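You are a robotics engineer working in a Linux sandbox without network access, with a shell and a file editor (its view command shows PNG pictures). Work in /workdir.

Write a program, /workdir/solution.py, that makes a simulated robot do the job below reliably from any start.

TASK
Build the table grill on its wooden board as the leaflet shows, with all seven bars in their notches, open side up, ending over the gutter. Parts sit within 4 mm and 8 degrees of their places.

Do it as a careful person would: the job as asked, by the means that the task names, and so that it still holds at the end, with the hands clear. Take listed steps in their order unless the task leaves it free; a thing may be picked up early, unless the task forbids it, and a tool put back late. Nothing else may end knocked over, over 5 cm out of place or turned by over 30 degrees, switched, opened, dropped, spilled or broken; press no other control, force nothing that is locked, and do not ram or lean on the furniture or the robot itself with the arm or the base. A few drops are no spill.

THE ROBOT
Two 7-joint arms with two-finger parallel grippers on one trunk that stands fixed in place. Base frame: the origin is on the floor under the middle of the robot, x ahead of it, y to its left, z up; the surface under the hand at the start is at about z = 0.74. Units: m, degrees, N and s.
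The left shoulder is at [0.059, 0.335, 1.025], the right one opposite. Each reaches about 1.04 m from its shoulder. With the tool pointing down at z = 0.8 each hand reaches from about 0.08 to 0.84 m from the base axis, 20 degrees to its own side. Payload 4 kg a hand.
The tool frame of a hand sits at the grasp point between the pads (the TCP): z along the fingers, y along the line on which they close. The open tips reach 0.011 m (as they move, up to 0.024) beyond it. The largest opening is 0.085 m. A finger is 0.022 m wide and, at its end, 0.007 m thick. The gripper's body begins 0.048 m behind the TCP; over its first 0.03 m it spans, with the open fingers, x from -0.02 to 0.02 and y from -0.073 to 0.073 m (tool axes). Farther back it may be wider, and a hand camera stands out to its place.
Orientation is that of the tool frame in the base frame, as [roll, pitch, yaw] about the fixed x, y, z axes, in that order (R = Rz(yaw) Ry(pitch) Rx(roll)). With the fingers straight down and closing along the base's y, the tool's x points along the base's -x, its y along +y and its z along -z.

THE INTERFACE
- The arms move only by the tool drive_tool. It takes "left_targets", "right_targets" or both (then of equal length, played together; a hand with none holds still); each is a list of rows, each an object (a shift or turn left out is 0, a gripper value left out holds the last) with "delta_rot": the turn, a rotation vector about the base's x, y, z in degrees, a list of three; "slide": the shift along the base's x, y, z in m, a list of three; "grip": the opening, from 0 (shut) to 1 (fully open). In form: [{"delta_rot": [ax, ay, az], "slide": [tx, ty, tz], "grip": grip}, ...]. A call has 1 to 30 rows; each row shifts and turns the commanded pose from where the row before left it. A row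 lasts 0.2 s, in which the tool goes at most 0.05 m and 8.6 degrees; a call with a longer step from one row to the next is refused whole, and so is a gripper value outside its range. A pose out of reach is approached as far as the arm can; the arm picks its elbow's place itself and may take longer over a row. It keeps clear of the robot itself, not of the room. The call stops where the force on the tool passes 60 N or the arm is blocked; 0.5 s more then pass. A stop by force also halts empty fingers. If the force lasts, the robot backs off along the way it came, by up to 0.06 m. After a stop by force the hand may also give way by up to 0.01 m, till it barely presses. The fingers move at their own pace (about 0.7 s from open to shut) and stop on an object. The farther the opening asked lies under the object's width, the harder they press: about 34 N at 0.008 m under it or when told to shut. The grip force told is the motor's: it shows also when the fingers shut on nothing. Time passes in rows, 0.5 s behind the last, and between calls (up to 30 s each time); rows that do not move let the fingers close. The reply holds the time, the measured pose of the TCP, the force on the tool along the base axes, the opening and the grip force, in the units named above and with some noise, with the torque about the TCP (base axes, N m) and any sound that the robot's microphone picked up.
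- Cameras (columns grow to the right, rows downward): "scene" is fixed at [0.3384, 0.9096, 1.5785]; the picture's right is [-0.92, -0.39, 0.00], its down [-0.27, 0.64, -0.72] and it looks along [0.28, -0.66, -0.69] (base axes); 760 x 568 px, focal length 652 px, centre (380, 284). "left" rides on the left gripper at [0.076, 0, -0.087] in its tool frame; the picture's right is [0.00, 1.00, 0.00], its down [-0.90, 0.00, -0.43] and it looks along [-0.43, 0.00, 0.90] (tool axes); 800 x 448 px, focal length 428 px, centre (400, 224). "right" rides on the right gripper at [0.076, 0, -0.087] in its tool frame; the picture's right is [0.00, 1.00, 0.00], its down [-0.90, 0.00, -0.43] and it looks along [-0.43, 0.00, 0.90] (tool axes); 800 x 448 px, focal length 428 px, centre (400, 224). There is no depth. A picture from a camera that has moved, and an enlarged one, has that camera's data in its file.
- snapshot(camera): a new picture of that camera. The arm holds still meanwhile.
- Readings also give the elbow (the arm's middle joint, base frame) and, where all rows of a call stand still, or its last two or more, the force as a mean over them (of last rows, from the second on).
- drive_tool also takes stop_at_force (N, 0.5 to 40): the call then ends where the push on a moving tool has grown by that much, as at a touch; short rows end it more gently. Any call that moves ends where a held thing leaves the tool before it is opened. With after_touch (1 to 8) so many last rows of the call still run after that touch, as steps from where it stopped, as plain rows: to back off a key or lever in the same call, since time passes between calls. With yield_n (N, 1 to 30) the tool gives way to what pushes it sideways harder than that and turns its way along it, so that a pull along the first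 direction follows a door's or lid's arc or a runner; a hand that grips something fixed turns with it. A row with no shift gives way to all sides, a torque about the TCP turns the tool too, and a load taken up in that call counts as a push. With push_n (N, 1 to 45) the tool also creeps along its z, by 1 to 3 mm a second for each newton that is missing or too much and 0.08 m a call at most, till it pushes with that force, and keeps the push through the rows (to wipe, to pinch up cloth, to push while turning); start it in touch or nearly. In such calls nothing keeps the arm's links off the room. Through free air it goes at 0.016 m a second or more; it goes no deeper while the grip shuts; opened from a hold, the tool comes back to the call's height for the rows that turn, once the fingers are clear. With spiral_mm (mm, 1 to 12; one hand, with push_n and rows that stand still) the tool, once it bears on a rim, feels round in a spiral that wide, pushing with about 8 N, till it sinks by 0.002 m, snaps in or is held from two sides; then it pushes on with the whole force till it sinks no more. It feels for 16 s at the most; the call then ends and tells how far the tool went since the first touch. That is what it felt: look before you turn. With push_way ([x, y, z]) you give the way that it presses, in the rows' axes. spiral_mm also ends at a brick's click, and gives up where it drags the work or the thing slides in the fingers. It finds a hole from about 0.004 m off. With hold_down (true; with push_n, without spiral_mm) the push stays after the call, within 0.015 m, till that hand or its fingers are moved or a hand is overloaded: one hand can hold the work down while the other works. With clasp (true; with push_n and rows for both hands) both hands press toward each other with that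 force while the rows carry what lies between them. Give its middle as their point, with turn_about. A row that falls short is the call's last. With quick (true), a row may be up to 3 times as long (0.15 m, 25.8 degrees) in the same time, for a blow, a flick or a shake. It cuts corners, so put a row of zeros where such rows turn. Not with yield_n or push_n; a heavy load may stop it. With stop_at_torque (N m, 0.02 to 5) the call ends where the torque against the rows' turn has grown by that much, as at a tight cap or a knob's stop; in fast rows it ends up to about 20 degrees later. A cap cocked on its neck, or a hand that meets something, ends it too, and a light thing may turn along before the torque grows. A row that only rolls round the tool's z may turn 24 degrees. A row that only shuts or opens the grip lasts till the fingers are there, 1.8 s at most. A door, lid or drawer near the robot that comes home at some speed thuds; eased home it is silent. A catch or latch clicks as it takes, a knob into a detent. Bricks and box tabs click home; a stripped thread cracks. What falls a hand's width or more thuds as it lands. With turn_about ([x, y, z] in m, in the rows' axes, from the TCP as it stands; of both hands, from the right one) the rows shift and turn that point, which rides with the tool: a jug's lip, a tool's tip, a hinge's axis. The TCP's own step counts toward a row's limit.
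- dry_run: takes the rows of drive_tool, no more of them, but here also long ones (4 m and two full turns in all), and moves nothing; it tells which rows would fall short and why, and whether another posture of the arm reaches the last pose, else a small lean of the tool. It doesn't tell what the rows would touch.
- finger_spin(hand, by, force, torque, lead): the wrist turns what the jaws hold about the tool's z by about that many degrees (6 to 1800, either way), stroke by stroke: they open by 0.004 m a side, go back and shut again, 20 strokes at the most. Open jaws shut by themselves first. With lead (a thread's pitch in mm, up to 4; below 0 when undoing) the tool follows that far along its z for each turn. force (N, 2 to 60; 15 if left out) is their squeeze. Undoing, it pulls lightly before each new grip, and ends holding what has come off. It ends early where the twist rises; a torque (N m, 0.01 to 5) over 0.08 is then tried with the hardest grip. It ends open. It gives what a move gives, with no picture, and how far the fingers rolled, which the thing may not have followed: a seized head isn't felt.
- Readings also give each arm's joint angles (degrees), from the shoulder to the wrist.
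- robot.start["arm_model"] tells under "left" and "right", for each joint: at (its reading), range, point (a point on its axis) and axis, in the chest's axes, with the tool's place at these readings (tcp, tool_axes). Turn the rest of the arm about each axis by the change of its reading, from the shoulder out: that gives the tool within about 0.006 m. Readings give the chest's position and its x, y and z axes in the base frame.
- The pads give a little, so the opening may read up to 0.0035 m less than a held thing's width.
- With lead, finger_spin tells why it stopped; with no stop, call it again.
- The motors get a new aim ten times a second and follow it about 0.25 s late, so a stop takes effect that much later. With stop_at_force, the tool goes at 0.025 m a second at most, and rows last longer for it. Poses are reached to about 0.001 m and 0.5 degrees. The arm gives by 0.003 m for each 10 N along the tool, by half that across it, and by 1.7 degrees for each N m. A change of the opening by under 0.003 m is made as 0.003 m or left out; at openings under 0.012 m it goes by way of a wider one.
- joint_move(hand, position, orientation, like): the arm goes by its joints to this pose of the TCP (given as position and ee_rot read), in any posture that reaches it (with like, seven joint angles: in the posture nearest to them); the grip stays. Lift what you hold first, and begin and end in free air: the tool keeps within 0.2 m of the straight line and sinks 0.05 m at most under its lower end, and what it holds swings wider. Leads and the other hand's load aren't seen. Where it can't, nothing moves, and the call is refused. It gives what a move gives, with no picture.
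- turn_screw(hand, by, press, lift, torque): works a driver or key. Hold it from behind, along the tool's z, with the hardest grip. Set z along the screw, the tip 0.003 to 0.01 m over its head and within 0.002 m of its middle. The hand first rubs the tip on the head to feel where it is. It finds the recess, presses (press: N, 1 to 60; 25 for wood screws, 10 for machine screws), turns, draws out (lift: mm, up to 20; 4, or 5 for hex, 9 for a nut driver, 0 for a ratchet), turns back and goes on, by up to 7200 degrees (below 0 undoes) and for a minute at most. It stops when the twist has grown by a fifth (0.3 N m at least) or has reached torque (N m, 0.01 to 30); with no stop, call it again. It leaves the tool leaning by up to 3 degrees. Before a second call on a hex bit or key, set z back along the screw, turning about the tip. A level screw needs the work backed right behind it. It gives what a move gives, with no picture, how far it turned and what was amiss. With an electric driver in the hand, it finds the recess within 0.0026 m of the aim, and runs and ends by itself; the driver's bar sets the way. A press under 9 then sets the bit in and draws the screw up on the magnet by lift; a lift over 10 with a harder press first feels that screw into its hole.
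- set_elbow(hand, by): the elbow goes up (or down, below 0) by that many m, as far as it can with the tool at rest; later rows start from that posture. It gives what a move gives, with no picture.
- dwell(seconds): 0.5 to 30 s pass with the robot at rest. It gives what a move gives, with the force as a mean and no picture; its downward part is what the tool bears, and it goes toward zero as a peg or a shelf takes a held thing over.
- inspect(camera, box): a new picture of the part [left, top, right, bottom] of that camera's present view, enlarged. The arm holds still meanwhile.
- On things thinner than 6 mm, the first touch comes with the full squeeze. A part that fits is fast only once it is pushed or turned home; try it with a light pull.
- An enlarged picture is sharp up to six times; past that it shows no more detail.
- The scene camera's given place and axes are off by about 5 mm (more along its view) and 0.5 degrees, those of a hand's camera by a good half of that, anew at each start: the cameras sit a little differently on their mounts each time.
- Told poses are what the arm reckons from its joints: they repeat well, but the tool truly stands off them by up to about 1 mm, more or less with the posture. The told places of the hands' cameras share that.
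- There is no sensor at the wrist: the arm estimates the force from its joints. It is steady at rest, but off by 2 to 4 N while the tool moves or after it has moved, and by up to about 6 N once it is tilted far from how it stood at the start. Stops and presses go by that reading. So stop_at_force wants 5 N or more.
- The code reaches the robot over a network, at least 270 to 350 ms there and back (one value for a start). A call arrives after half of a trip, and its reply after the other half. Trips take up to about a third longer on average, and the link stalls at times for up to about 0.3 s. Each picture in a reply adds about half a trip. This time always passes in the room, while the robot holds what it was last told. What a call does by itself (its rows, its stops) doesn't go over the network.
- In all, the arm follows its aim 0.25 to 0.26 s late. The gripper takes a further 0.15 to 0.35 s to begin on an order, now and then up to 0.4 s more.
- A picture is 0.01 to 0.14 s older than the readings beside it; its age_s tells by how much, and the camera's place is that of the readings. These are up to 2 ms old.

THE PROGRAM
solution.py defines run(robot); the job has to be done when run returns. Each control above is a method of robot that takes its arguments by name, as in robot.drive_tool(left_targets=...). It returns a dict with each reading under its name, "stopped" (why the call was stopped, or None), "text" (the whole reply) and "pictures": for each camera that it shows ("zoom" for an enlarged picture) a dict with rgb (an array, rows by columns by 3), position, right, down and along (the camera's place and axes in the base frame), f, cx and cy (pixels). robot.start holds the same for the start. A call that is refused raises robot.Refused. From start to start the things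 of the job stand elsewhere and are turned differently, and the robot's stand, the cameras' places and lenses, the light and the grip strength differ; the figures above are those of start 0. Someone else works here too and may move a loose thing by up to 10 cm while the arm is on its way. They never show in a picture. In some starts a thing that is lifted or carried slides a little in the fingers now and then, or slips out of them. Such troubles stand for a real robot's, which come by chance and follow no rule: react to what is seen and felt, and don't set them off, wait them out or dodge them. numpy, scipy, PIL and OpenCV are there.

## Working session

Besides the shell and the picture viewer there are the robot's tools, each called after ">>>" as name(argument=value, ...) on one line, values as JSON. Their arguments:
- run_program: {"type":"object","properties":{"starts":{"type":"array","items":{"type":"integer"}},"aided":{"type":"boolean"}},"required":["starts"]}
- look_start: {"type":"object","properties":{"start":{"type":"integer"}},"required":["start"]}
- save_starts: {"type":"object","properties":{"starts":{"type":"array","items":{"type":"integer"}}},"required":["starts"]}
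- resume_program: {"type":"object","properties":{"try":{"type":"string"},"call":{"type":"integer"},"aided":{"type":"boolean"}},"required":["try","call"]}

Start 0 reads:
clock: 0.0
left_position: [0.5122, 0.1827, 1.0097]
left_ee_rot: [180.0, 0.0, 179.9]
left_force: [0.0, 0.0, 0.0]
left_torque: [0.0, 0.0, 0.0]
left_opening: 0.0851
left_gripper_force: 0.1
left_joint angles: [-12.0, 33.1, -51.1, 80.7, 25.6, 78.3, 140.4]
left_elbow: [0.279, 0.384, 1.38]
right_position: [0.5105, -0.1854, 1.0152]
right_ee_rot: [-180.0, -0.1, 180.0]
right_force: [0.0, 0.0, 0.0]
right_torque: [0.0, 0.0, 0.0]
right_opening: 0.0851
right_gripper_force: 0.1
right_joint angles: [-12.2, 32.4, -50.8, 80.4, 24.9, 78.9, 141.1]
right_elbow: [0.2738, -0.3842, 1.3829]
chest position: [0.0001, -0.0, 1.0249]
chest axes: [[1.0, 0.0, 0.0], [0.0, 1.0, 0.0], [0.0, 0.0, 1.0]]
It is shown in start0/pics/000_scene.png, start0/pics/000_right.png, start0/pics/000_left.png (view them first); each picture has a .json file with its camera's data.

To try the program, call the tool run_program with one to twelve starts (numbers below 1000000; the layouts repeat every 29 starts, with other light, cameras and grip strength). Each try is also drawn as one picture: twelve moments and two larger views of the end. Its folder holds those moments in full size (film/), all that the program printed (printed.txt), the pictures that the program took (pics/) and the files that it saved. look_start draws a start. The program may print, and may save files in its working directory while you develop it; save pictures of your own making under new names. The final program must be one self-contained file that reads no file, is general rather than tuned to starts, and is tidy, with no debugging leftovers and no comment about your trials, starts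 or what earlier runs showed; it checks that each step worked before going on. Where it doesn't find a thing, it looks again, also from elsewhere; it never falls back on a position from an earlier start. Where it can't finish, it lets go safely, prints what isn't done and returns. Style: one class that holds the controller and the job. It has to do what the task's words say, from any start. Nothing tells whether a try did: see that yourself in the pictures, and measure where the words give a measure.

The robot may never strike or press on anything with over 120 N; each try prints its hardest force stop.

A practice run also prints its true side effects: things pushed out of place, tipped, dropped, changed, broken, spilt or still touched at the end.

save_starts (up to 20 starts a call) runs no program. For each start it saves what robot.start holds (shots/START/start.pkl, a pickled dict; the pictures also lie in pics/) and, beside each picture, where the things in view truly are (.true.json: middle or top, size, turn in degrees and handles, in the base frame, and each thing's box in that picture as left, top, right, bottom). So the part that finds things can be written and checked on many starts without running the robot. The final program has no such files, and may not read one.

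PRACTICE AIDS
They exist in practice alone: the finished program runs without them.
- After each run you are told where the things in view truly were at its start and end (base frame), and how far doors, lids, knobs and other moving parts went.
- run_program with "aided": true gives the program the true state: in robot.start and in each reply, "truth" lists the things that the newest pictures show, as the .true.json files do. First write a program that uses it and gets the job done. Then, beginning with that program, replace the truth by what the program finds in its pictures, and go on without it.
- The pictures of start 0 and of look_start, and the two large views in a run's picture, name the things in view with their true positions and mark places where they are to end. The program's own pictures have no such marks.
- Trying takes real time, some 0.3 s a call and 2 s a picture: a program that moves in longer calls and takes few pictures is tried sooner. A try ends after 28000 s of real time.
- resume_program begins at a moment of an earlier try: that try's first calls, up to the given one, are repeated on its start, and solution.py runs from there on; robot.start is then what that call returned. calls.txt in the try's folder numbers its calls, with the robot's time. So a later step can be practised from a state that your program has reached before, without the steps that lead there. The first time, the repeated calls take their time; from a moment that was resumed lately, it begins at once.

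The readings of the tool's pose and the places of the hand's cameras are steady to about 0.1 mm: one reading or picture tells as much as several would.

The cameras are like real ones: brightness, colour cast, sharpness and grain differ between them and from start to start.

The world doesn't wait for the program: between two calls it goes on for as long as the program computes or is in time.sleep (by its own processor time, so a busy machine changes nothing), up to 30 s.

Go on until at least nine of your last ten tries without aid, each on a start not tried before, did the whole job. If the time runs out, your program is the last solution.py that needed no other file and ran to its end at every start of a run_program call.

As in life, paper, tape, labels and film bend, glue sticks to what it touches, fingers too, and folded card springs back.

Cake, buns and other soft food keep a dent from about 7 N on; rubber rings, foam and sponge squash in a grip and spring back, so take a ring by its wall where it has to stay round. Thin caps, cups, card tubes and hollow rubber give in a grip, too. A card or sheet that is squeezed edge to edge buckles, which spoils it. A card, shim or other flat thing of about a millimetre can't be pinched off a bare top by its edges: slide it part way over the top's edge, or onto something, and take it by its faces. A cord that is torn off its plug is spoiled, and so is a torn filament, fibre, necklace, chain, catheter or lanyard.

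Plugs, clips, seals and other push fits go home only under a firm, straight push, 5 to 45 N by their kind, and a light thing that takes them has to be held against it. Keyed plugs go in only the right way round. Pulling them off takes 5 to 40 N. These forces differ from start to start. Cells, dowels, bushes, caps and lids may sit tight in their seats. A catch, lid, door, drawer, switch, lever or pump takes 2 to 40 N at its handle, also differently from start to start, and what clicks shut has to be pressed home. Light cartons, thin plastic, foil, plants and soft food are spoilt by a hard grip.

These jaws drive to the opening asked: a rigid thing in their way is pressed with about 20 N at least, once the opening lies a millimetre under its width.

```bash
cd /workdir; ls -laR . | head -50; cat start0/pics/*.json; nproc; free -g; python3 -c "import cv2, scipy, numpy; print(cv2.__version__, scipy.__version__, numpy.__version__)"; python3 --version
```

```text
.:
total 16
drwxr-xr-x  4 agent agent 4096 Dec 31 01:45 .
drwxr-xr-x 22 root  root  4096 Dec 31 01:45 ..
drwxr-xr-x  2 agent agent 4096 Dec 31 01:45 pics
drwxr-xr-x  3 agent agent 4096 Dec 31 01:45 start0

./pics:
total 8
drwxr-xr-x 2 agent agent 4096 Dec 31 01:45 .
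drwxr-xr-x 4 agent agent 4096 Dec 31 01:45 ..

./start0:
total 12
drwxr-xr-x 3 agent agent 4096 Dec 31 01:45 .
drwxr-xr-x 4 agent agent 4096 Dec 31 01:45 ..
drwxr-xr-x 2 agent agent 4096 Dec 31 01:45 pics

./start0/pics:
total 1604
drwxr-xr-x 2 agent agent   4096 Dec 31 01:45 .
drwxr-xr-x 3 agent agent   4096 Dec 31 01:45 ..
-rw-r--r-- 1 agent agent    193 Jan  1  1970 000_left.json
-rw-r--r-- 1 agent agent 499730 Jan  1  1970 000_left.png
-rw-r--r-- 1 agent agent    198 Jan  1  1970 000_right.json
-rw-r--r-- 1 agent agent 446102 Jan  1  1970 000_right.png
-rw-r--r-- 1 agent agent    198 Jan  1  1970 000_scene.json
-rw-r--r-- 1 agent agent 671560 Jan  1  1970 000_scene.png
{"position": [0.4364, 0.1823, 1.095], "right": [0.0007, 1.0, -0.003], "down": [0.9027, 0.0007, 0.4302], "along": [0.4302, -0.003, -0.9027], "f": 428.0, "cx": 400.0, "cy": 224.0, "age_s": 0.043}{"position": [0.4342, -0.1861, 1.1023], "right": [-0.0005, 1.0, -0.0019], "down": [0.9031, 0.0012, 0.4293], "along": [0.4293, -0.0015, -0.9031], "f": 428.0, "cx": 400.0, "cy": 224.0, "age_s": 0.053}{"position": [0.3384, 0.9096, 1.5785], "right": [-0.9196, -0.3928, 0.0], "down": [-0.272, 0.6369, -0.7213], "along": [0.2833, -0.6634, -0.6926], "f": 652.5, "cx": 380.0, "cy": 284.0, "age_s": 0.097}2
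               total        used        free      shared  buff/cache   available
Mem:               3           0           3           0           0           3
Swap:              0           0           0
4.12.0 1.16.1 2.3.5
Python 3.13.15
```

View /workdir/start0/pics/000_scene.png

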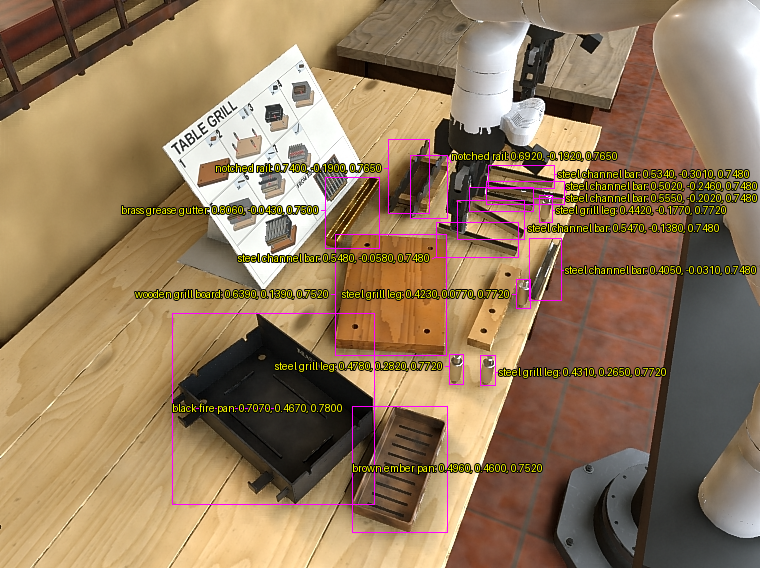

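View /workdir/start0/pics/000_left.png

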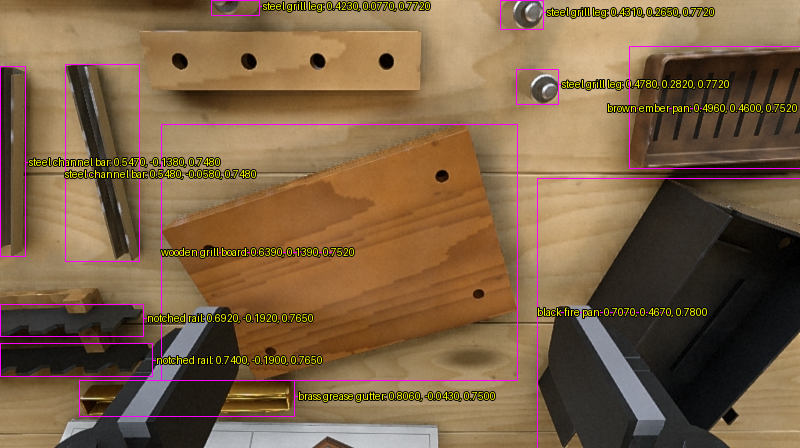

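View /workdir/start0/pics/000_right.png

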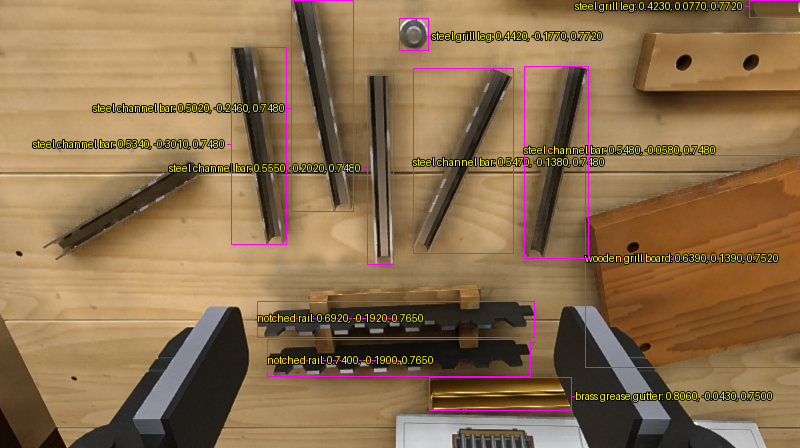

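>>> save_starts(starts=[0,1,2,3,4,5,6,7,8,9,10,11,12,13,14])

```text
shots/0: start.pkl, pics/000_scene.true.json, pics/000_right.true.json, pics/000_left.true.json
shots/1: start.pkl, pics/000_scene.true.json, pics/000_right.true.json, pics/000_left.true.json
shots/2: start.pkl, pics/000_scene.true.json, pics/000_right.true.json, pics/000_left.true.json
shots/3: start.pkl, pics/000_scene.true.json, pics/000_right.true.json, pics/000_left.true.json
shots/4: start.pkl, pics/000_scene.true.json, pics/000_right.true.json, pics/000_left.true.json
shots/5: start.pkl, pics/000_scene.true.json, pics/000_right.true.json, pics/000_left.true.json
shots/6: start.pkl, pics/000_scene.true.json, pics/000_right.true.json, pics/000_left.true.json
shots/7: start.pkl, pics/000_scene.true.json, pics/000_right.true.json, pics/000_left.true.json
shots/8: start.pkl, pics/000_scene.true.json, pics/000_right.true.json, pics/000_left.true.json
shots/9: start.pkl, pics/000_scene.true.json, pics/000_right.true.json, pics/000_left.true.json
shots/10: start.pkl, pics/000_scene.true.json, pics/000_right.true.json, pics/000_left.true.json
shots/11: start.pkl, pics/000_scene.true.json, pics/000_right.true.json, pics/000_left.true.json
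shots/12: start.pkl, pics/000_scene.true.json, pics/000_right.true.json, pics/000_left.true.json
shots/13: start.pkl, pics/000_scene.true.json, pics/000_right.true.json, pics/000_left.true.json
shots/14: start.pkl, pics/000_scene.true.json, pics/000_right.true.json, pics/000_left.true.json
```

```bash
cd /workdir; cat > solution.py <<'E'
import numpy as np
from PIL import Image
def run(robot):
    print({k:v for k,v in robot.start.items() if k not in('pictures',)})
    r=robot.inspect(camera='scene',box=[150,30,400,300])
    print(r['text'])
    r=robot.inspect(camera='scene',box=[160,100,280,220])
    r=robot.inspect(camera='scene',box=[230,40,350,160])
    r=robot.inspect(camera='scene',box=[200,170,320,290])
    r=robot.inspect(camera='scene',box=[260,120,380,240])
    r=robot.inspect(camera='scene',box=[160,300,400,520])
    r=robot.inspect(camera='scene',box=[320,120,480,260])
E
```

```text
(no output)
```

>>> run_program(starts=[0], aided=true)

```text
start 0: the program ran to its end; ended at 4 s after 7 calls; force stops 0; side effects: none; picture: runs/002_start0/film.png
truly, at the start (base frame, m): wooden grill board middle [0.639, 0.139, 0.752], turned 109.0 degrees; steel grill leg middle [0.431, 0.265, 0.772], turned 55.0 degrees; steel grill leg middle [0.478, 0.282, 0.772], turned 113.0 degrees; steel grill leg middle [0.442, -0.177, 0.772], turned 3.0 degrees; steel grill leg middle [0.423, 0.077, 0.772], turned 170.0 degrees; black fire pan middle [0.707, 0.467, 0.78], turned 162.0 degrees; brown ember pan middle [0.496, 0.46, 0.752], turned -87.0 degrees; brass grease gutter middle [0.806, -0.043, 0.75], turned -88.0 degrees; notched rail middle [0.692, -0.192, 0.765], turned -87.0 degrees; notched rail middle [0.74, -0.19, 0.765],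 turned -87.0 degrees; steel channel bar middle [0.547, -0.138, 0.748], turned 69.0 degrees; steel channel bar middle [0.405, -0.031, 0.748], turned 179.0 degrees; steel channel bar middle [0.548, -0.058, 0.748], turned -93.0 degrees; steel channel bar middle [0.555, -0.202, 0.748], turned -89.0 degrees; steel channel bar middle [0.502, -0.246, 0.748], turned -83.0 degrees; steel channel bar middle [0.534, -0.301, 0.748], turned -89.0 degrees
truly, at the end (base frame, m): wooden grill board middle [0.639, 0.139, 0.752], turned 109.0 degrees; steel grill leg middle [0.431, 0.265, 0.772], turned 55.0 degrees; steel grill leg middle [0.478, 0.282, 0.772], turned 113.0 degrees; steel grill leg middle [0.442, -0.177, 0.772], turned 3.0 degrees; steel grill leg middle [0.423, 0.077, 0.772], turned 170.0 degrees; black fire pan middle [0.707, 0.467, 0.78], turned 162.0 degrees; brown ember pan middle [0.496, 0.46, 0.752], turned -87.0 degrees; brass grease gutter middle [0.806, -0.043, 0.75], turned -88.0 degrees; notched rail middle [0.692, -0.192, 0.765], turned -87.0 degrees; notched rail middle [0.74, -0.19, 0.765], turned -87.0 degrees; steel channel bar middle [0.547, -0.138, 0.748], turned 69.0 degrees; steel channel bar middle [0.405, -0.031, 0.748], turned 179.0 degrees; steel channel bar middle [0.548, -0.058, 0.748], turned -93.0 degrees; steel channel bar middle [0.555, -0.202, 0.748], turned -89.0 degrees; steel channel bar middle [0.502, -0.246, 0.748], turned -83.0 degrees; steel channel bar middle [0.534, -0.301, 0.748], turned -89.0 degrees
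ilt': 0, 'foot_top_z': [0.748, 0.783]}, {'name': 'steel channel bar', 'centre': [0.547, -0.138, 0.748], 'size': [0.016, 0.164, 0.016], 'yaw': 69.0, 'tilt': 0, 'foot_top_z': [0.74, 0.756]}, {'name': 'steel channel bar', 'centre': [0.405, -0.031, 0.748], 'size': [0.016, 0.164, 0.016], 'yaw': 179.0, 'tilt': 0, 'foot_top_z': [0.74, 0.756]}, {'name': 'steel channel bar', 'centre': [0.548, -0.058, 0.748], 'size': [0.016, 0.164, 0.016], 'yaw': -93.0, 'tilt': 0, 'foot_top_z': [0.74, 0.756]}, {'name': 'steel channel bar', 'centre': [0.555, -0.202, 0.748], 'size': [0.016, 0.164, 0.016], 'yaw': -89.0, 'tilt': 0, 'foot_top_z': [0.74, 0.756]}, {'name': 'steel channel bar', 'centre': [0.502, -0.246, 0.748], 'size': [0.016, 0.164, 0.016], 'yaw': -83.0, 'tilt': 0, 'foot_top_z': [0.74, 0.756]}, {'name': 'steel channel bar', 'centre': [0.534, -0.301, 0.748], 'size': [0.016, 0.164, 0.016], 'yaw': -89.0, 'tilt': 0, 'foot_top_z': [0.74, 0.756]}], 'arm_model': {'left': {'at': [-11.98, 33.07, -51.1, 80.66, 25.64, 78.33, 140.41], 'range': [[-175.0, 175.0], [-126.0, 126.0], [-175.0, 175.0], [2.0, 145.0], [-175.0, 175.0], [-117.0, 117.0], [-175.0, 175.0]], 'point': [[0.06, 0.33, -0.1284], [0.0589, 0.3353, 0.0], [0.1699, 0.3653, 0.1763], [0.2789, 0.3844, 0.3553], [0.4328, 0.2493, 0.3159], [0.5126, 0.183, 0.2945], [0.5124, 0.1827, 0.127]], 'axis': [[0.0, 0.0, -1.0], [-0.2076, 0.9782, 0.0], [0.5338, 0.1133, 0.838], [0.5076, 0.7497, -0.4247], [0.754, -0.625, -0.2021], [0.638, 0.77, -0.001], [-0.0006, -0.0009, -1.0]], 'slides': [False, False, False, False, False, False, False], 'tcp': [0.5123, 0.1826, -0.015], 'tool_axes': [[-1.0, 0.001, 0.0006], [0.001, 1.0, -0.0009], [-0.0006, -0.0009, -1.0]]}, 'right': {'at': [-12.25, 32.37, -50.79, 80.42, 24.95, 78.91, 141.12], 'range': [[-175.0, 175.0], [-126.0,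 126.0], [-175.0, 175.0], [2.0, 145.0], [-175.0, 175.0], [-117.0, 117.0], [-175.0, 175.0]], 'point': [[0.06, -0.33, -0.1284], [0.0589, -0.3353, 0.0], [0.1676, -0.3654, 0.1777], [0.2744, -0.3844, 0.358], [0.4304, -0.2512, 0.3204], [0.5111, -0.1858, 0.2999], [0.5108, -0.1856, 0.1325]], 'axis': [[0.0, 0.0, 1.0], [0.2121, 0.9772, 0.0], [-0.5232, 0.1136, -0.8446], [-0.5054, 0.7566, 0.4148], [-0.7637, -0.616, 0.1932], [-0.6277, 0.7785, 0.001], [0.0013, -0.0003, 1.0]], 'slides': [False, False, False, False, False, False, False], 'tcp': [0.5106, -0.1856, -0.0096], 'tool_axes': [[-1.0, -0.0001, 0.0013], [-0.0001, 1.0, 0.0003], [-0.0013, 0.0003, -1.0]]}}}
2.10 times; it has an f, cx and cy of its own
```

```bash
cd /workdir; ls -R runs | head -50; cat runs/002_start0/printed.txt; cat shots/0/pics/000_scene.true.json; cat runs/002_start0/calls.txt
```

```text
runs:
002_start0

runs/002_start0:
calls.txt
film
film.png
pics
printed.txt
solution.py

runs/002_start0/film:
00_0s.png
01_0s.png
02_0s.png
03_0s.png
04_0s.png
05_0s.png
06_4s.png
07_4s.png
08_4s.png
09_4s.png
10_4s.png
11_4s.png

runs/002_start0/pics:
000_left.json
000_left.png
000_right.json
000_right.png
000_scene.json
000_scene.png
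001_zoom.json
001_zoom.png
002_zoom.json
002_zoom.png
003_zoom.json
003_zoom.png
004_zoom.json
004_zoom.png
005_zoom.json
005_zoom.png
006_zoom.json
006_zoom.png
007_zoom.json
007_zoom.png
{'stopped': None, 'text': 'clock: 0.0\nleft_position: [0.5122, 0.1827, 1.0097]\nleft_ee_rot: [180.0, 0.0, 179.9]\nleft_force: [0.0, 0.0, 0.0]\nleft_torque: [0.0, 0.0, 0.0]\nleft_opening: 0.0851\nleft_gripper_force: 0.1\nleft_joint angles: [-12.0, 33.1, -51.1, 80.7, 25.6, 78.3, 140.4]\nleft_elbow: [0.279, 0.384, 1.38]\nright_position: [0.5105, -0.1854, 1.0152]\nright_ee_rot: [-180.0, -0.1, 180.0]\nright_force: [0.0, 0.0, 0.0]\nright_torque: [0.0, 0.0, 0.0]\nright_opening: 0.0851\nright_gripper_force: 0.1\nright_joint angles: [-12.2, 32.4, -50.8, 80.4, 24.9, 78.9, 141.1]\nright_elbow: [0.2738, -0.3842, 1.3829]\nchest position: [0.0001, -0.0, 1.0249]\nchest axes: [[1.0, 0.0, 0.0], [0.0, 1.0, 0.0], [0.0, 0.0, 1.0]]', 'clock': 0.0, 'left_position': [0.5122, 0.1827, 1.0097], 'left_ee_rot': [180.0, 0.0, 179.9], 'left_force': [0.0, 0.0, 0.0], 'left_torque': [0.0, 0.0, 0.0], 'left_opening': 0.0851, 'left_gripper_force': 0.1, 'left_joint angles': [-12.0, 33.1, -51.1, 80.7, 25.6, 78.3, 140.4], 'left_elbow': [0.279, 0.384, 1.38], 'right_position': [0.5105, -0.1854, 1.0152], 'right_ee_rot': [-180.0, -0.1, 180.0], 'right_force': [0.0, 0.0, 0.0], 'right_torque': [0.0, 0.0, 0.0], 'right_opening': 0.0851, 'right_gripper_force': 0.1, 'right_joint angles': [-12.2, 32.4, -50.8, 80.4, 24.9, 78.9, 141.1], 'right_elbow': [0.2738, -0.3842, 1.3829], 'chest position': [0.0001, -0.0, 1.0249], 'chest axes': [[1.0, 0.0, 0.0], [0.0, 1.0, 0.0], [0.0, 0.0, 1.0]], 'truth': [{'name': 'wooden grill board', 'centre': [0.639, 0.139, 0.752], 'size': [0.27, 0.18, 0.024], 'yaw': 109.0, 'tilt': 0, 'foot_top_z': [0.74, 0.764]},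 {'name': 'steel grill leg', 'centre': [0.431, 0.265, 0.772], 'size': [0.019, 0.019, 0.064], 'yaw': 55.0, 'tilt': 0, 'foot_top_z': [0.74, 0.804]}, {'name': 'steel grill leg', 'centre': [0.478, 0.282, 0.772], 'size': [0.019, 0.019, 0.064], 'yaw': 113.0, 'tilt': 0, 'foot_top_z': [0.74, 0.804]}, {'name': 'steel grill leg', 'centre': [0.442, -0.177, 0.772], 'size': [0.019, 0.019, 0.064], 'yaw': 3.0, 'tilt': 0, 'foot_top_z': [0.74, 0.804]}, {'name': 'steel grill leg', 'centre': [0.423, 0.077, 0.772], 'size': [0.019, 0.019, 0.064], 'yaw': 170.0, 'tilt': 0, 'foot_top_z': [0.74, 0.804]}, {'name': 'black fire pan', 'centre': [0.707, 0.467, 0.78], 'size': [0.25, 0.192, 0.08], 'yaw': 162.0, 'tilt': 0, 'foot_top_z': [0.74, 0.82]}, {'name': 'brown ember pan', 'centre': [0.496, 0.46, 0.752], 'size': [0.17, 0.084, 0.024], 'yaw': -87.0, 'tilt': 0, 'foot_top_z': [0.74, 0.764]}, {'name': 'brass grease gutter', 'centre': [0.806, -0.043, 0.75], 'size': [0.222, 0.026, 0.02], 'yaw': -88.0, 'tilt': 0, 'foot_top_z': [0.74, 0.76]}, {'name': 'notched rail', 'centre': [0.692, -0.192, 0.765], 'size': [0.264, 0.004, 0.035], 'yaw': -87.0, 'tilt': 0, 'foot_top_z': [0.748, 0.783]}, {'name': 'notched rail', 'centre': [0.74, -0.19, 0.765], 'size': [0.264, 0.004, 0.035], 'yaw': -87.0, 'tilt': 0, 'foot_top_z': [0.748, 0.783]}, {'name': 'steel channel bar', 'centre': [0.547, -0.138, 0.748], 'size': [0.016, 0.164, 0.016], 'yaw': 69.0, 'tilt': 0, 'foot_top_z': [0.74, 0.756]}, {'name': 'steel channel bar', 'centre': [0.405, -0.031, 0.748], 'size': [0.016, 0.164, 0.016], 'yaw': 179.0, 'tilt': 0, 'foot_top_z': [0.74, 0.756]}, {'name': 'steel channel bar', 'centre': [0.548, -0.058, 0.748], 'size': [0.016, 0.164, 0.016], 'yaw': -93.0, 'tilt': 0, 'foot_top_z': [0.74, 0.756]}, {'name': 'steel channel bar', 'centre':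 [0.555, -0.202, 0.748], 'size': [0.016, 0.164, 0.016], 'yaw': -89.0, 'tilt': 0, 'foot_top_z': [0.74, 0.756]}, {'name': 'steel channel bar', 'centre': [0.502, -0.246, 0.748], 'size': [0.016, 0.164, 0.016], 'yaw': -83.0, 'tilt': 0, 'foot_top_z': [0.74, 0.756]}, {'name': 'steel channel bar', 'centre': [0.534, -0.301, 0.748], 'size': [0.016, 0.164, 0.016], 'yaw': -89.0, 'tilt': 0, 'foot_top_z': [0.74, 0.756]}], 'arm_model': {'left': {'at': [-11.98, 33.07, -51.1, 80.66, 25.64, 78.33, 140.41], 'range': [[-175.0, 175.0], [-126.0, 126.0], [-175.0, 175.0], [2.0, 145.0], [-175.0, 175.0], [-117.0, 117.0], [-175.0, 175.0]], 'point': [[0.06, 0.33, -0.1284], [0.0589, 0.3353, 0.0], [0.1699, 0.3653, 0.1763], [0.2789, 0.3844, 0.3553], [0.4328, 0.2493, 0.3159], [0.5126, 0.183, 0.2945], [0.5124, 0.1827, 0.127]], 'axis': [[0.0, 0.0, -1.0], [-0.2076, 0.9782, 0.0], [0.5338, 0.1133, 0.838], [0.5076, 0.7497, -0.4247], [0.754, -0.625, -0.2021], [0.638, 0.77, -0.001], [-0.0006, -0.0009, -1.0]], 'slides': [False, False, False, False, False, False, False], 'tcp': [0.5123, 0.1826, -0.015], 'tool_axes': [[-1.0, 0.001, 0.0006], [0.001, 1.0, -0.0009], [-0.0006, -0.0009, -1.0]]}, 'right': {'at': [-12.25, 32.37, -50.79, 80.42, 24.95, 78.91, 141.12], 'range': [[-175.0, 175.0], [-126.0, 126.0], [-175.0, 175.0], [2.0, 145.0], [-175.0, 175.0], [-117.0, 117.0], [-175.0, 175.0]], 'point': [[0.06, -0.33, -0.1284], [0.0589, -0.3353, 0.0], [0.1676, -0.3654, 0.1777], [0.2744, -0.3844, 0.358], [0.4304, -0.2512, 0.3204], [0.5111, -0.1858, 0.2999], [0.5108, -0.1856, 0.1325]], 'axis': [[0.0, 0.0, 1.0], [0.2121, 0.9772, 0.0], [-0.5232, 0.1136, -0.8446], [-0.5054, 0.7566, 0.4148], [-0.7637, -0.616, 0.1932], [-0.6277, 0.7785, 0.001], [0.0013, -0.0003, 1.0]], 'slides': [False, False, False, False, False, False, False], 'tcp':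 [0.5106, -0.1856, -0.0096], 'tool_axes': [[-1.0, -0.0001, 0.0013], [-0.0001, 1.0, 0.0003], [-0.0013, 0.0003, -1.0]]}}}
2.10 times; it has an f, cx and cy of its own
{"time_s": 0.0, "things": [{"name": "wooden grill board", "centre": [0.639, 0.139, 0.752], "size": [0.27, 0.18, 0.024], "yaw": 109.0, "tilt": 0, "foot_top_z": [0.74, 0.764], "box": [335, 234, 446, 355]}, {"name": "steel grill leg", "centre": [0.431, 0.265, 0.772], "size": [0.019, 0.019, 0.064], "yaw": 55.0, "tilt": 0, "foot_top_z": [0.74, 0.804], "box": [480, 355, 495, 385]}, {"name": "steel grill leg", "centre": [0.478, 0.282, 0.772], "size": [0.019, 0.019, 0.064], "yaw": 113.0, "tilt": 0, "foot_top_z": [0.74, 0.804], "box": [449, 354, 463, 384]}, {"name": "steel grill leg", "centre": [0.442, -0.177, 0.772], "size": [0.019, 0.019, 0.064], "yaw": 3.0, "tilt": 0, "foot_top_z": [0.74, 0.804], "box": [539, 195, 552, 222]}, {"name": "steel grill leg", "centre": [0.423, 0.077, 0.772], "size": [0.019, 0.019, 0.064], "yaw": 170.0, "tilt": 0, "foot_top_z": [0.74, 0.804], "box": [516, 279, 530, 308]}, {"name": "black fire pan", "centre": [0.707, 0.467, 0.78], "size": [0.25, 0.192, 0.08], "yaw": 162.0, "tilt": 0, "foot_top_z": [0.74, 0.82], "box": [172, 313, 374, 504]}, {"name": "brown ember pan", "centre": [0.496, 0.46, 0.752], "size": [0.17, 0.084, 0.024], "yaw": -87.0, "tilt": 0, "foot_top_z": [0.74, 0.764], "box": [352, 406, 447, 532]}, {"name": "brass grease gutter", "centre": [0.806, -0.043, 0.75], "size": [0.222, 0.026, 0.02], "yaw": -88.0, "tilt": 0, "foot_top_z": [0.74, 0.76], "box": [325, 177, 379, 248]}, {"name": "notched rail", "centre": [0.692, -0.192, 0.765], "size": [0.264, 0.004, 0.035], "yaw": -87.0, "tilt": 0, "foot_top_z": [0.748, 0.783], "box": [410, 155, 447, 218]}, {"name": "notched rail", "centre":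 [0.74, -0.19, 0.765], "size": [0.264, 0.004, 0.035], "yaw": -87.0, "tilt": 0, "foot_top_z": [0.748, 0.783], "box": [388, 139, 429, 213]}, {"name": "steel channel bar", "centre": [0.547, -0.138, 0.748], "size": [0.016, 0.164, 0.016], "yaw": 69.0, "tilt": 0, "foot_top_z": [0.74, 0.756], "box": [457, 200, 524, 239]}, {"name": "steel channel bar", "centre": [0.405, -0.031, 0.748], "size": [0.016, 0.164, 0.016], "yaw": 179.0, "tilt": 0, "foot_top_z": [0.74, 0.756], "box": [529, 238, 561, 300]}, {"name": "steel channel bar", "centre": [0.548, -0.058, 0.748], "size": [0.016, 0.164, 0.016], "yaw": -93.0, "tilt": 0, "foot_top_z": [0.74, 0.756], "box": [436, 222, 518, 257]}, {"name": "steel channel bar", "centre": [0.555, -0.202, 0.748], "size": [0.016, 0.164, 0.016], "yaw": -89.0, "tilt": 0, "foot_top_z": [0.74, 0.756], "box": [469, 187, 533, 211]}, {"name": "steel channel bar", "centre": [0.502, -0.246, 0.748], "size": [0.016, 0.164, 0.016], "yaw": -83.0, "tilt": 0, "foot_top_z": [0.74, 0.756], "box": [486, 181, 564, 204]}, {"name": "steel channel bar", "centre": [0.534, -0.301, 0.748], "size": [0.016, 0.164, 0.016], "yaw": -89.0, "tilt": 0, "foot_top_z": [0.74, 0.756], "box": [488, 165, 554, 188]}]}1 0.2 s inspect
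2 0.7 s inspect
3 1.2 s inspect
4 1.7 s inspect
5 2.2 s inspect
6 2.7 s inspect
7 3.2 s inspect
```

View /workdir/runs/002_start0/pics/001_zoom.png

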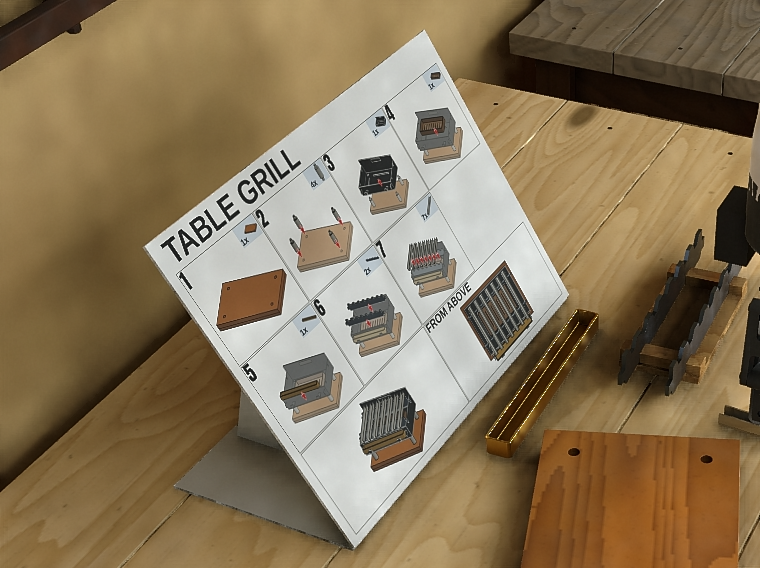

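View /workdir/runs/002_start0/pics/006_zoom.png

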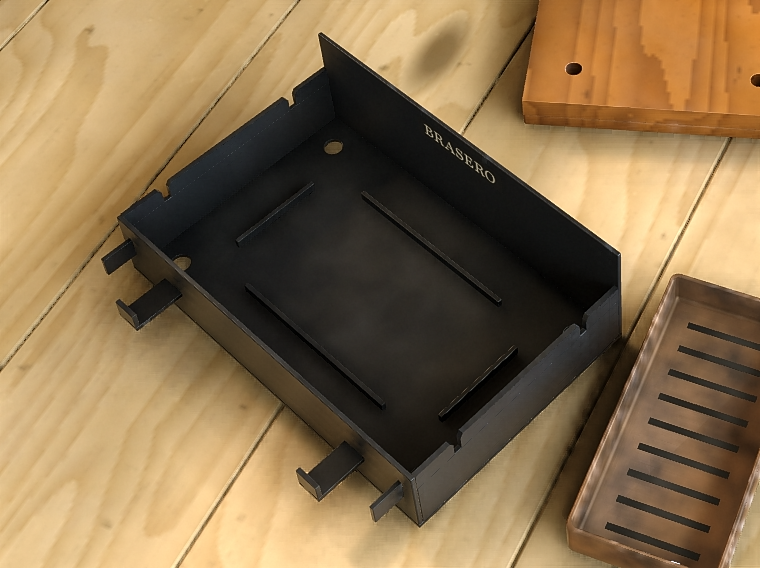

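View /workdir/runs/002_start0/film.png

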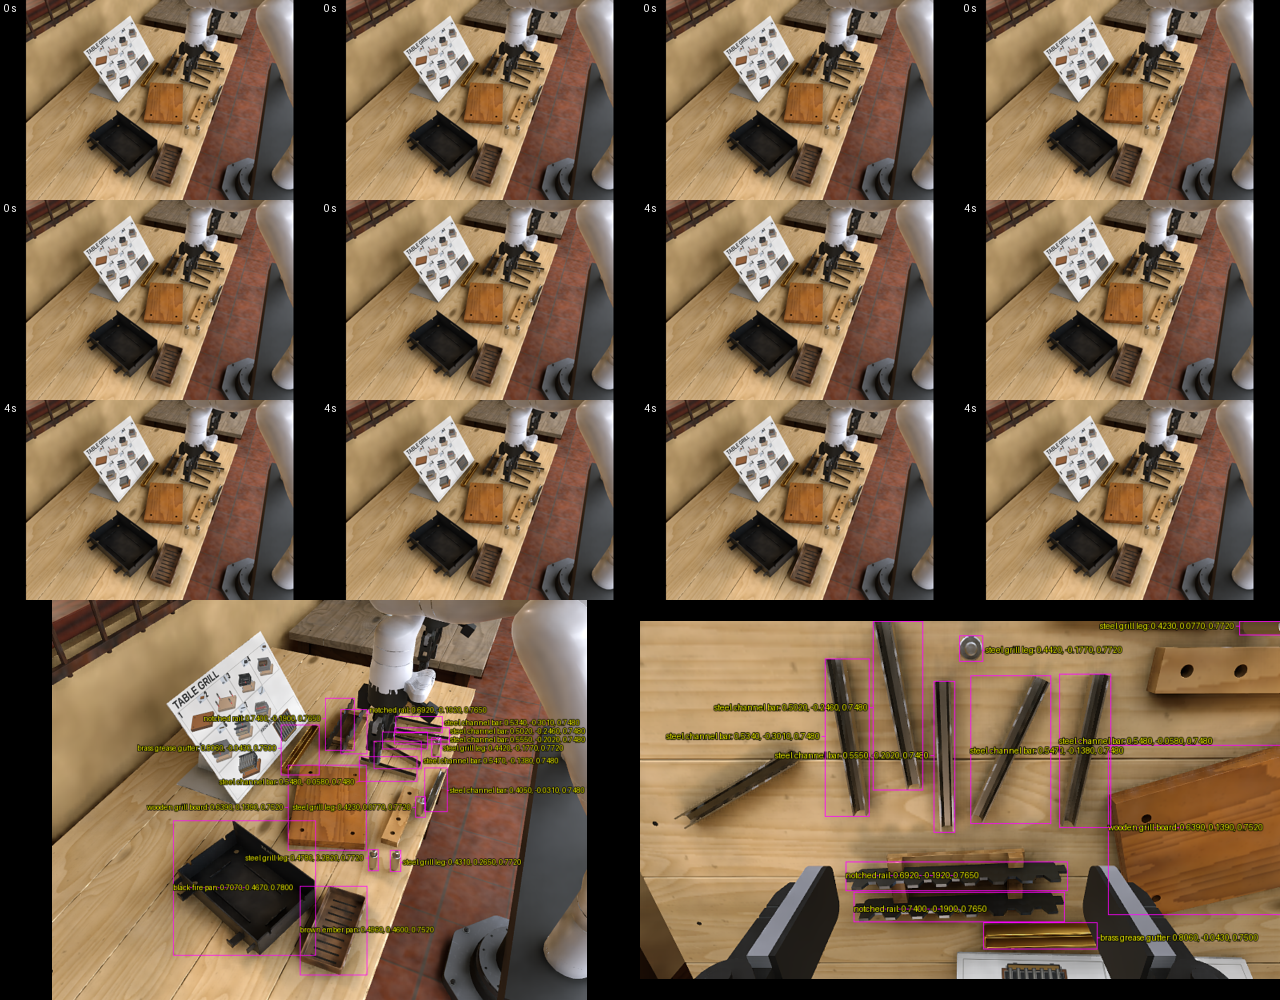

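```bash
cd /workdir; mkdir -p tmp; cat > tools.py <<'E'
import pickle, json, numpy as np, cv2, glob, os
from PIL import Image
def load(s): return pickle.load(open(f'/workdir/shots/{s}/start.pkl','rb'))
def truth(s):
    out=[]
    for c in('scene','left','right'):
        for t in json.load(open(f'/workdir/shots/{s}/pics/000_{c}.true.json'))['things']:
            if not any(o['name']==t['name'] and o['centre']==t['centre'] for o in out): out.append(t)
    return out
def montage(ims,cols,fn,scale=1.0):
    h=max(i.shape[0] for i in ims); w=max(i.shape[1] for i in ims)
    rows=(len(ims)+cols-1)//cols
    M=np.zeros((rows*h,cols*w,3),np.uint8)
    for k,i in enumerate(ims):
        M[k//cols*h:k//cols*h+i.shape[0],k%cols*w:k%cols*w+i.shape[1]]=i
    if scale!=1: M=cv2.resize(M,None,fx=scale,fy=scale,interpolation=cv2.INTER_AREA if scale<1 else cv2.INTER_CUBIC)
    Image.fromarray(M).save(fn)
def loadpic(fn):
    d=json.load(open(fn[:-4]+'.json')); d['rgb']=np.array(Image.open(fn).convert('RGB')); return d
E
python3 -c "
from tools import *
montage([load(s)['pictures']['scene']['rgb'] for s in range(1,7)],3,'tmp/m1.png',0.85)
montage([load(s)['pictures']['scene']['rgb'] for s in range(7,13)],3,'tmp/m2.png',0.85)
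for s in range(15):
    print(s, load(s)['left_position'],load(s)['right_position'],load(s)['chest position'],load(s)['pictures']['scene']['position'],load(s)['pictures']['scene']['f'],load(s)['pictures']['left']['f'])
    for t in truth(s):
        print('   ',t['name'],t['centre'],t['size'],t['yaw'],t['tilt'],t['foot_top_z']) if s<4 else None
"
```

```text
0 [0.5122, 0.1827, 1.0097] [0.5105, -0.1854, 1.0152] [0.0001, -0.0, 1.0249] [0.3384 0.9096 1.5785] 652.5 428.0
    wooden grill board [0.639, 0.139, 0.752] [0.27, 0.18, 0.024] 109.0 0 [0.74, 0.764]
    steel grill leg [0.431, 0.265, 0.772] [0.019, 0.019, 0.064] 55.0 0 [0.74, 0.804]
    steel grill leg [0.478, 0.282, 0.772] [0.019, 0.019, 0.064] 113.0 0 [0.74, 0.804]
    steel grill leg [0.442, -0.177, 0.772] [0.019, 0.019, 0.064] 3.0 0 [0.74, 0.804]
    steel grill leg [0.423, 0.077, 0.772] [0.019, 0.019, 0.064] 170.0 0 [0.74, 0.804]
    black fire pan [0.707, 0.467, 0.78] [0.25, 0.192, 0.08] 162.0 0 [0.74, 0.82]
    brown ember pan [0.496, 0.46, 0.752] [0.17, 0.084, 0.024] -87.0 0 [0.74, 0.764]
    brass grease gutter [0.806, -0.043, 0.75] [0.222, 0.026, 0.02] -88.0 0 [0.74, 0.76]
    notched rail [0.692, -0.192, 0.765] [0.264, 0.004, 0.035] -87.0 0 [0.748, 0.783]
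    notched rail [0.74, -0.19, 0.765] [0.264, 0.004, 0.035] -87.0 0 [0.748, 0.783]
    steel channel bar [0.547, -0.138, 0.748] [0.016, 0.164, 0.016] 69.0 0 [0.74, 0.756]
    steel channel bar [0.405, -0.031, 0.748] [0.016, 0.164, 0.016] 179.0 0 [0.74, 0.756]
    steel channel bar [0.548, -0.058, 0.748] [0.016, 0.164, 0.016] -93.0 0 [0.74, 0.756]
    steel channel bar [0.555, -0.202, 0.748] [0.016, 0.164, 0.016] -89.0 0 [0.74, 0.756]
    steel channel bar [0.502, -0.246, 0.748] [0.016, 0.164, 0.016] -83.0 0 [0.74, 0.756]
    steel channel bar [0.534, -0.301, 0.748] [0.016, 0.164, 0.016] -89.0 0 [0.74, 0.756]
1 [0.4212, 0.1853, 1.0826] [0.5082, -0.1919, 1.0425] [0.0, -0.0, 1.0249] [0.0933 0.8551 1.5086] 612.3 428.0
    wooden grill board [0.605, 0.113, 0.752] [0.27, 0.18, 0.024] -92.0 0 [0.74, 0.764]
    steel grill leg [0.441, 0.289, 0.772] [0.019, 0.019, 0.064] -16.0 0 [0.74, 0.804]
    steel grill leg [0.585, -0.06, 0.772] [0.019, 0.019, 0.064] -54.0 0 [0.74, 0.804]
    steel grill leg [0.488, -0.055, 0.772] [0.019, 0.019, 0.064] -53.0 0 [0.74, 0.804]
    steel grill leg [0.427, 0.074, 0.772] [0.019, 0.019, 0.064] 25.0 0 [0.74, 0.804]
    black fire pan [0.755, 0.503, 0.78] [0.25, 0.192, 0.08] 107.0 0 [0.74, 0.82]
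    brown ember pan [0.507, 0.454, 0.752] [0.17, 0.084, 0.024] -90.0 0 [0.74, 0.764]
    brass grease gutter [0.783, 0.01, 0.75] [0.222, 0.026, 0.02] 91.0 0 [0.74, 0.76]
    notched rail [0.674, -0.178, 0.765] [0.264, 0.004, 0.035] -93.0 0 [0.748, 0.783]
    notched rail [0.722, -0.181, 0.765] [0.264, 0.004, 0.035] -93.0 0 [0.748, 0.783]
    steel channel bar [0.413, -0.204, 0.748] [0.016, 0.164, 0.016] 175.0 0 [0.74, 0.756]
    steel channel bar [0.54, -0.124, 0.748] [0.016, 0.164, 0.016] -89.0 0 [0.74, 0.756]
    steel channel bar [0.535, -0.201, 0.748] [0.016, 0.164, 0.016] -79.0 0 [0.74, 0.756]
    steel channel bar [0.89, -0.263, 0.748] [0.016, 0.164, 0.016] -49.0 0 [0.74, 0.756]
    steel channel bar [0.545, -0.466, 0.748] [0.016, 0.164, 0.016] 66.0 0 [0.74, 0.756]
    steel channel bar [0.534, -0.279, 0.748] [0.016, 0.164, 0.016] -95.0 0 [0.74, 0.756]
2 [0.4512, 0.0875, 1.0533] [0.4741, -0.2663, 1.0788] [-0.0, 0.0001, 1.025] [-0.0303 -1.1677  2.1028] 780.3 428.0
    wooden grill board [0.59, -0.013, 0.752] [0.27, 0.18, 0.024] -89.0 0 [0.74, 0.764]
    steel grill leg [0.425, -0.094, 0.772] [0.019, 0.019, 0.064] 2.0 0 [0.74, 0.804]
    steel grill leg [0.65, -0.211, 0.772] [0.019, 0.019, 0.064] 77.0 0 [0.74, 0.804]
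    steel grill leg [0.461, -0.13, 0.772] [0.019, 0.019, 0.064] 48.0 0 [0.74, 0.804]
    steel grill leg [0.413, -0.205, 0.772] [0.019, 0.019, 0.064] -27.0 0 [0.74, 0.804]
    black fire pan [0.672, 0.393, 0.78] [0.25, 0.192, 0.08] 90.0 0 [0.74, 0.82]
    brown ember pan [0.481, 0.423, 0.752] [0.17, 0.084, 0.024] -87.0 0 [0.74, 0.764]
    brass grease gutter [0.737, -0.013, 0.75] [0.222, 0.026, 0.02] -88.0 0 [0.74, 0.76]
    notched rail [0.709, -0.345, 0.765] [0.264, 0.004, 0.035] -83.0 0 [0.748, 0.783]
    notched rail [0.757, -0.339, 0.765] [0.264, 0.004, 0.035] -83.0 0 [0.748, 0.783]
    steel channel bar [0.534, -0.175, 0.748] [0.016, 0.164, 0.016] -89.0 0 [0.74, 0.756]
    steel channel bar [0.53, -0.225, 0.748] [0.016, 0.164, 0.016] -91.0 0 [0.74, 0.756]
    steel channel bar [0.517, -0.267, 0.748] [0.016, 0.164, 0.016] -94.0 0 [0.74, 0.756]
    steel channel bar [0.51, -0.314, 0.748] [0.016, 0.164, 0.016] -90.0 0 [0.74, 0.756]
    steel channel bar [0.522, -0.36, 0.748] [0.016, 0.164, 0.016] -89.0 0 [0.74, 0.756]
    steel channel bar [0.536, -0.412, 0.748] [0.016, 0.164, 0.016] -85.0 0 [0.74, 0.756]
3 [0.5259, 0.1364, 0.9845] [0.4888, -0.2388, 1.0572] [0.0001, -0.0, 1.0247] [0.3814 0.8504 1.5892] 686.3 428.0
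    wooden grill board [0.619, -0.009, 0.752] [0.27, 0.18, 0.024] -90.0 0 [0.74, 0.764]
    steel grill leg [0.501, 0.013, 0.772] [0.019, 0.019, 0.064] -95.0 0 [0.74, 0.804]
    steel grill leg [0.685, 0.216, 0.772] [0.019, 0.019, 0.064] -121.0 0 [0.74, 0.804]
    steel grill leg [0.494, 0.129, 0.772] [0.019, 0.019, 0.064] -86.0 0 [0.74, 0.804]
    steel grill leg [0.473, -0.115, 0.772] [0.019, 0.019, 0.064] 12.0 0 [0.74, 0.804]
    black fire pan [0.795, 0.414, 0.78] [0.25, 0.192, 0.08] 96.0 0 [0.74, 0.82]
    brown ember pan [0.604, 0.344, 0.752] [0.17, 0.084, 0.024] -107.0 0 [0.74, 0.764]
    brass grease gutter [0.762, -0.031, 0.75] [0.222, 0.026, 0.02] -80.0 0 [0.74, 0.76]
    notched rail [0.685, -0.299, 0.765] [0.264, 0.004, 0.035] -96.0 0 [0.748, 0.783]
    notched rail [0.733, -0.305, 0.765] [0.264, 0.004, 0.035] -96.0 0 [0.748, 0.783]
    steel channel bar [0.56, -0.182, 0.748] [0.016, 0.164, 0.016] -89.0 0 [0.74, 0.756]
    steel channel bar [0.506, -0.232, 0.748] [0.016, 0.164, 0.016] -91.0 0 [0.74, 0.756]
    steel channel bar [0.534, -0.265, 0.748] [0.016, 0.164, 0.016] -90.0 0 [0.74, 0.756]
    steel channel bar [0.515, -0.32, 0.748] [0.016, 0.164, 0.016] -102.0 0 [0.74, 0.756]
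    steel channel bar [0.582, -0.558, 0.748] [0.016, 0.164, 0.016] -127.0 0 [0.74, 0.756]
    steel channel bar [0.48, -0.396, 0.748] [0.016, 0.164, 0.016] 79.0 0 [0.74, 0.756]
4 [0.5257, 0.1371, 1.0248] [0.5458, -0.3416, 1.0093] [-0.0, -0.0, 1.0247] [0.5124 0.7905 1.5917] 486.8 428.0
5 [0.513, 0.1796, 0.983] [0.4879, -0.2384, 1.0064] [0.0001, 0.0001, 1.0248] [ 0.2915 -0.8284  1.5247] 623.5 428.0
6 [0.534, 0.0971, 0.9997] [0.4658, -0.2803, 1.0113] [0.0001, 0.0, 1.0248] [0.0396 1.031  1.6601] 780.3 428.0
7 [0.4802, 0.2546, 1.0146] [0.5212, -0.1539, 1.0178] [0.0001, -0.0001, 1.0247] [0.063  1.3249 2.0768] 780.3 428.0
8 [0.5356, 0.0922, 1.0048] [0.5246, -0.4052, 0.999] [-0.0, 0.0, 1.0248] [0.2782 0.9835 1.7383] 780.3 428.0
9 [0.5136, 0.1773, 1.0298] [0.5002, -0.2128, 1.0374] [-0.0002, -0.0002, 1.0248] [0.3121 0.8971 1.559 ] 682.9 428.0
10 [0.5186, 0.2726, 1.0187] [0.4217, -0.1825, 1.0854] [-0.0001, -0.0001, 1.0248] [0.322  1.0483 1.4496] 694.3 428.0
11 [0.4514, 0.0882, 1.0919] [0.5021, -0.408, 1.0517] [-0.0002, -0.0002, 1.025] [-0.3901  1.0528  2.1417] 780.3 428.0
12 [0.5247, 0.2756, 1.0071] [0.4487, -0.1004, 1.0301] [-0.0001, -0.0001, 1.0248] [ 0.277 -0.954  1.835] 780.3 428.0
13 [0.529, 0.1242, 1.0065] [0.4897, -0.2357, 0.9846] [0.0001, -0.0002, 1.0248] [0.2051 1.2312 1.5722] 780.3 428.0
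14 [0.5216, 0.1527, 0.9856] [0.5289, -0.3591, 1.0059] [-0.0, -0.0002, 1.025] [ 0.3267 -1.501   1.9762] 780.3 428.0
```

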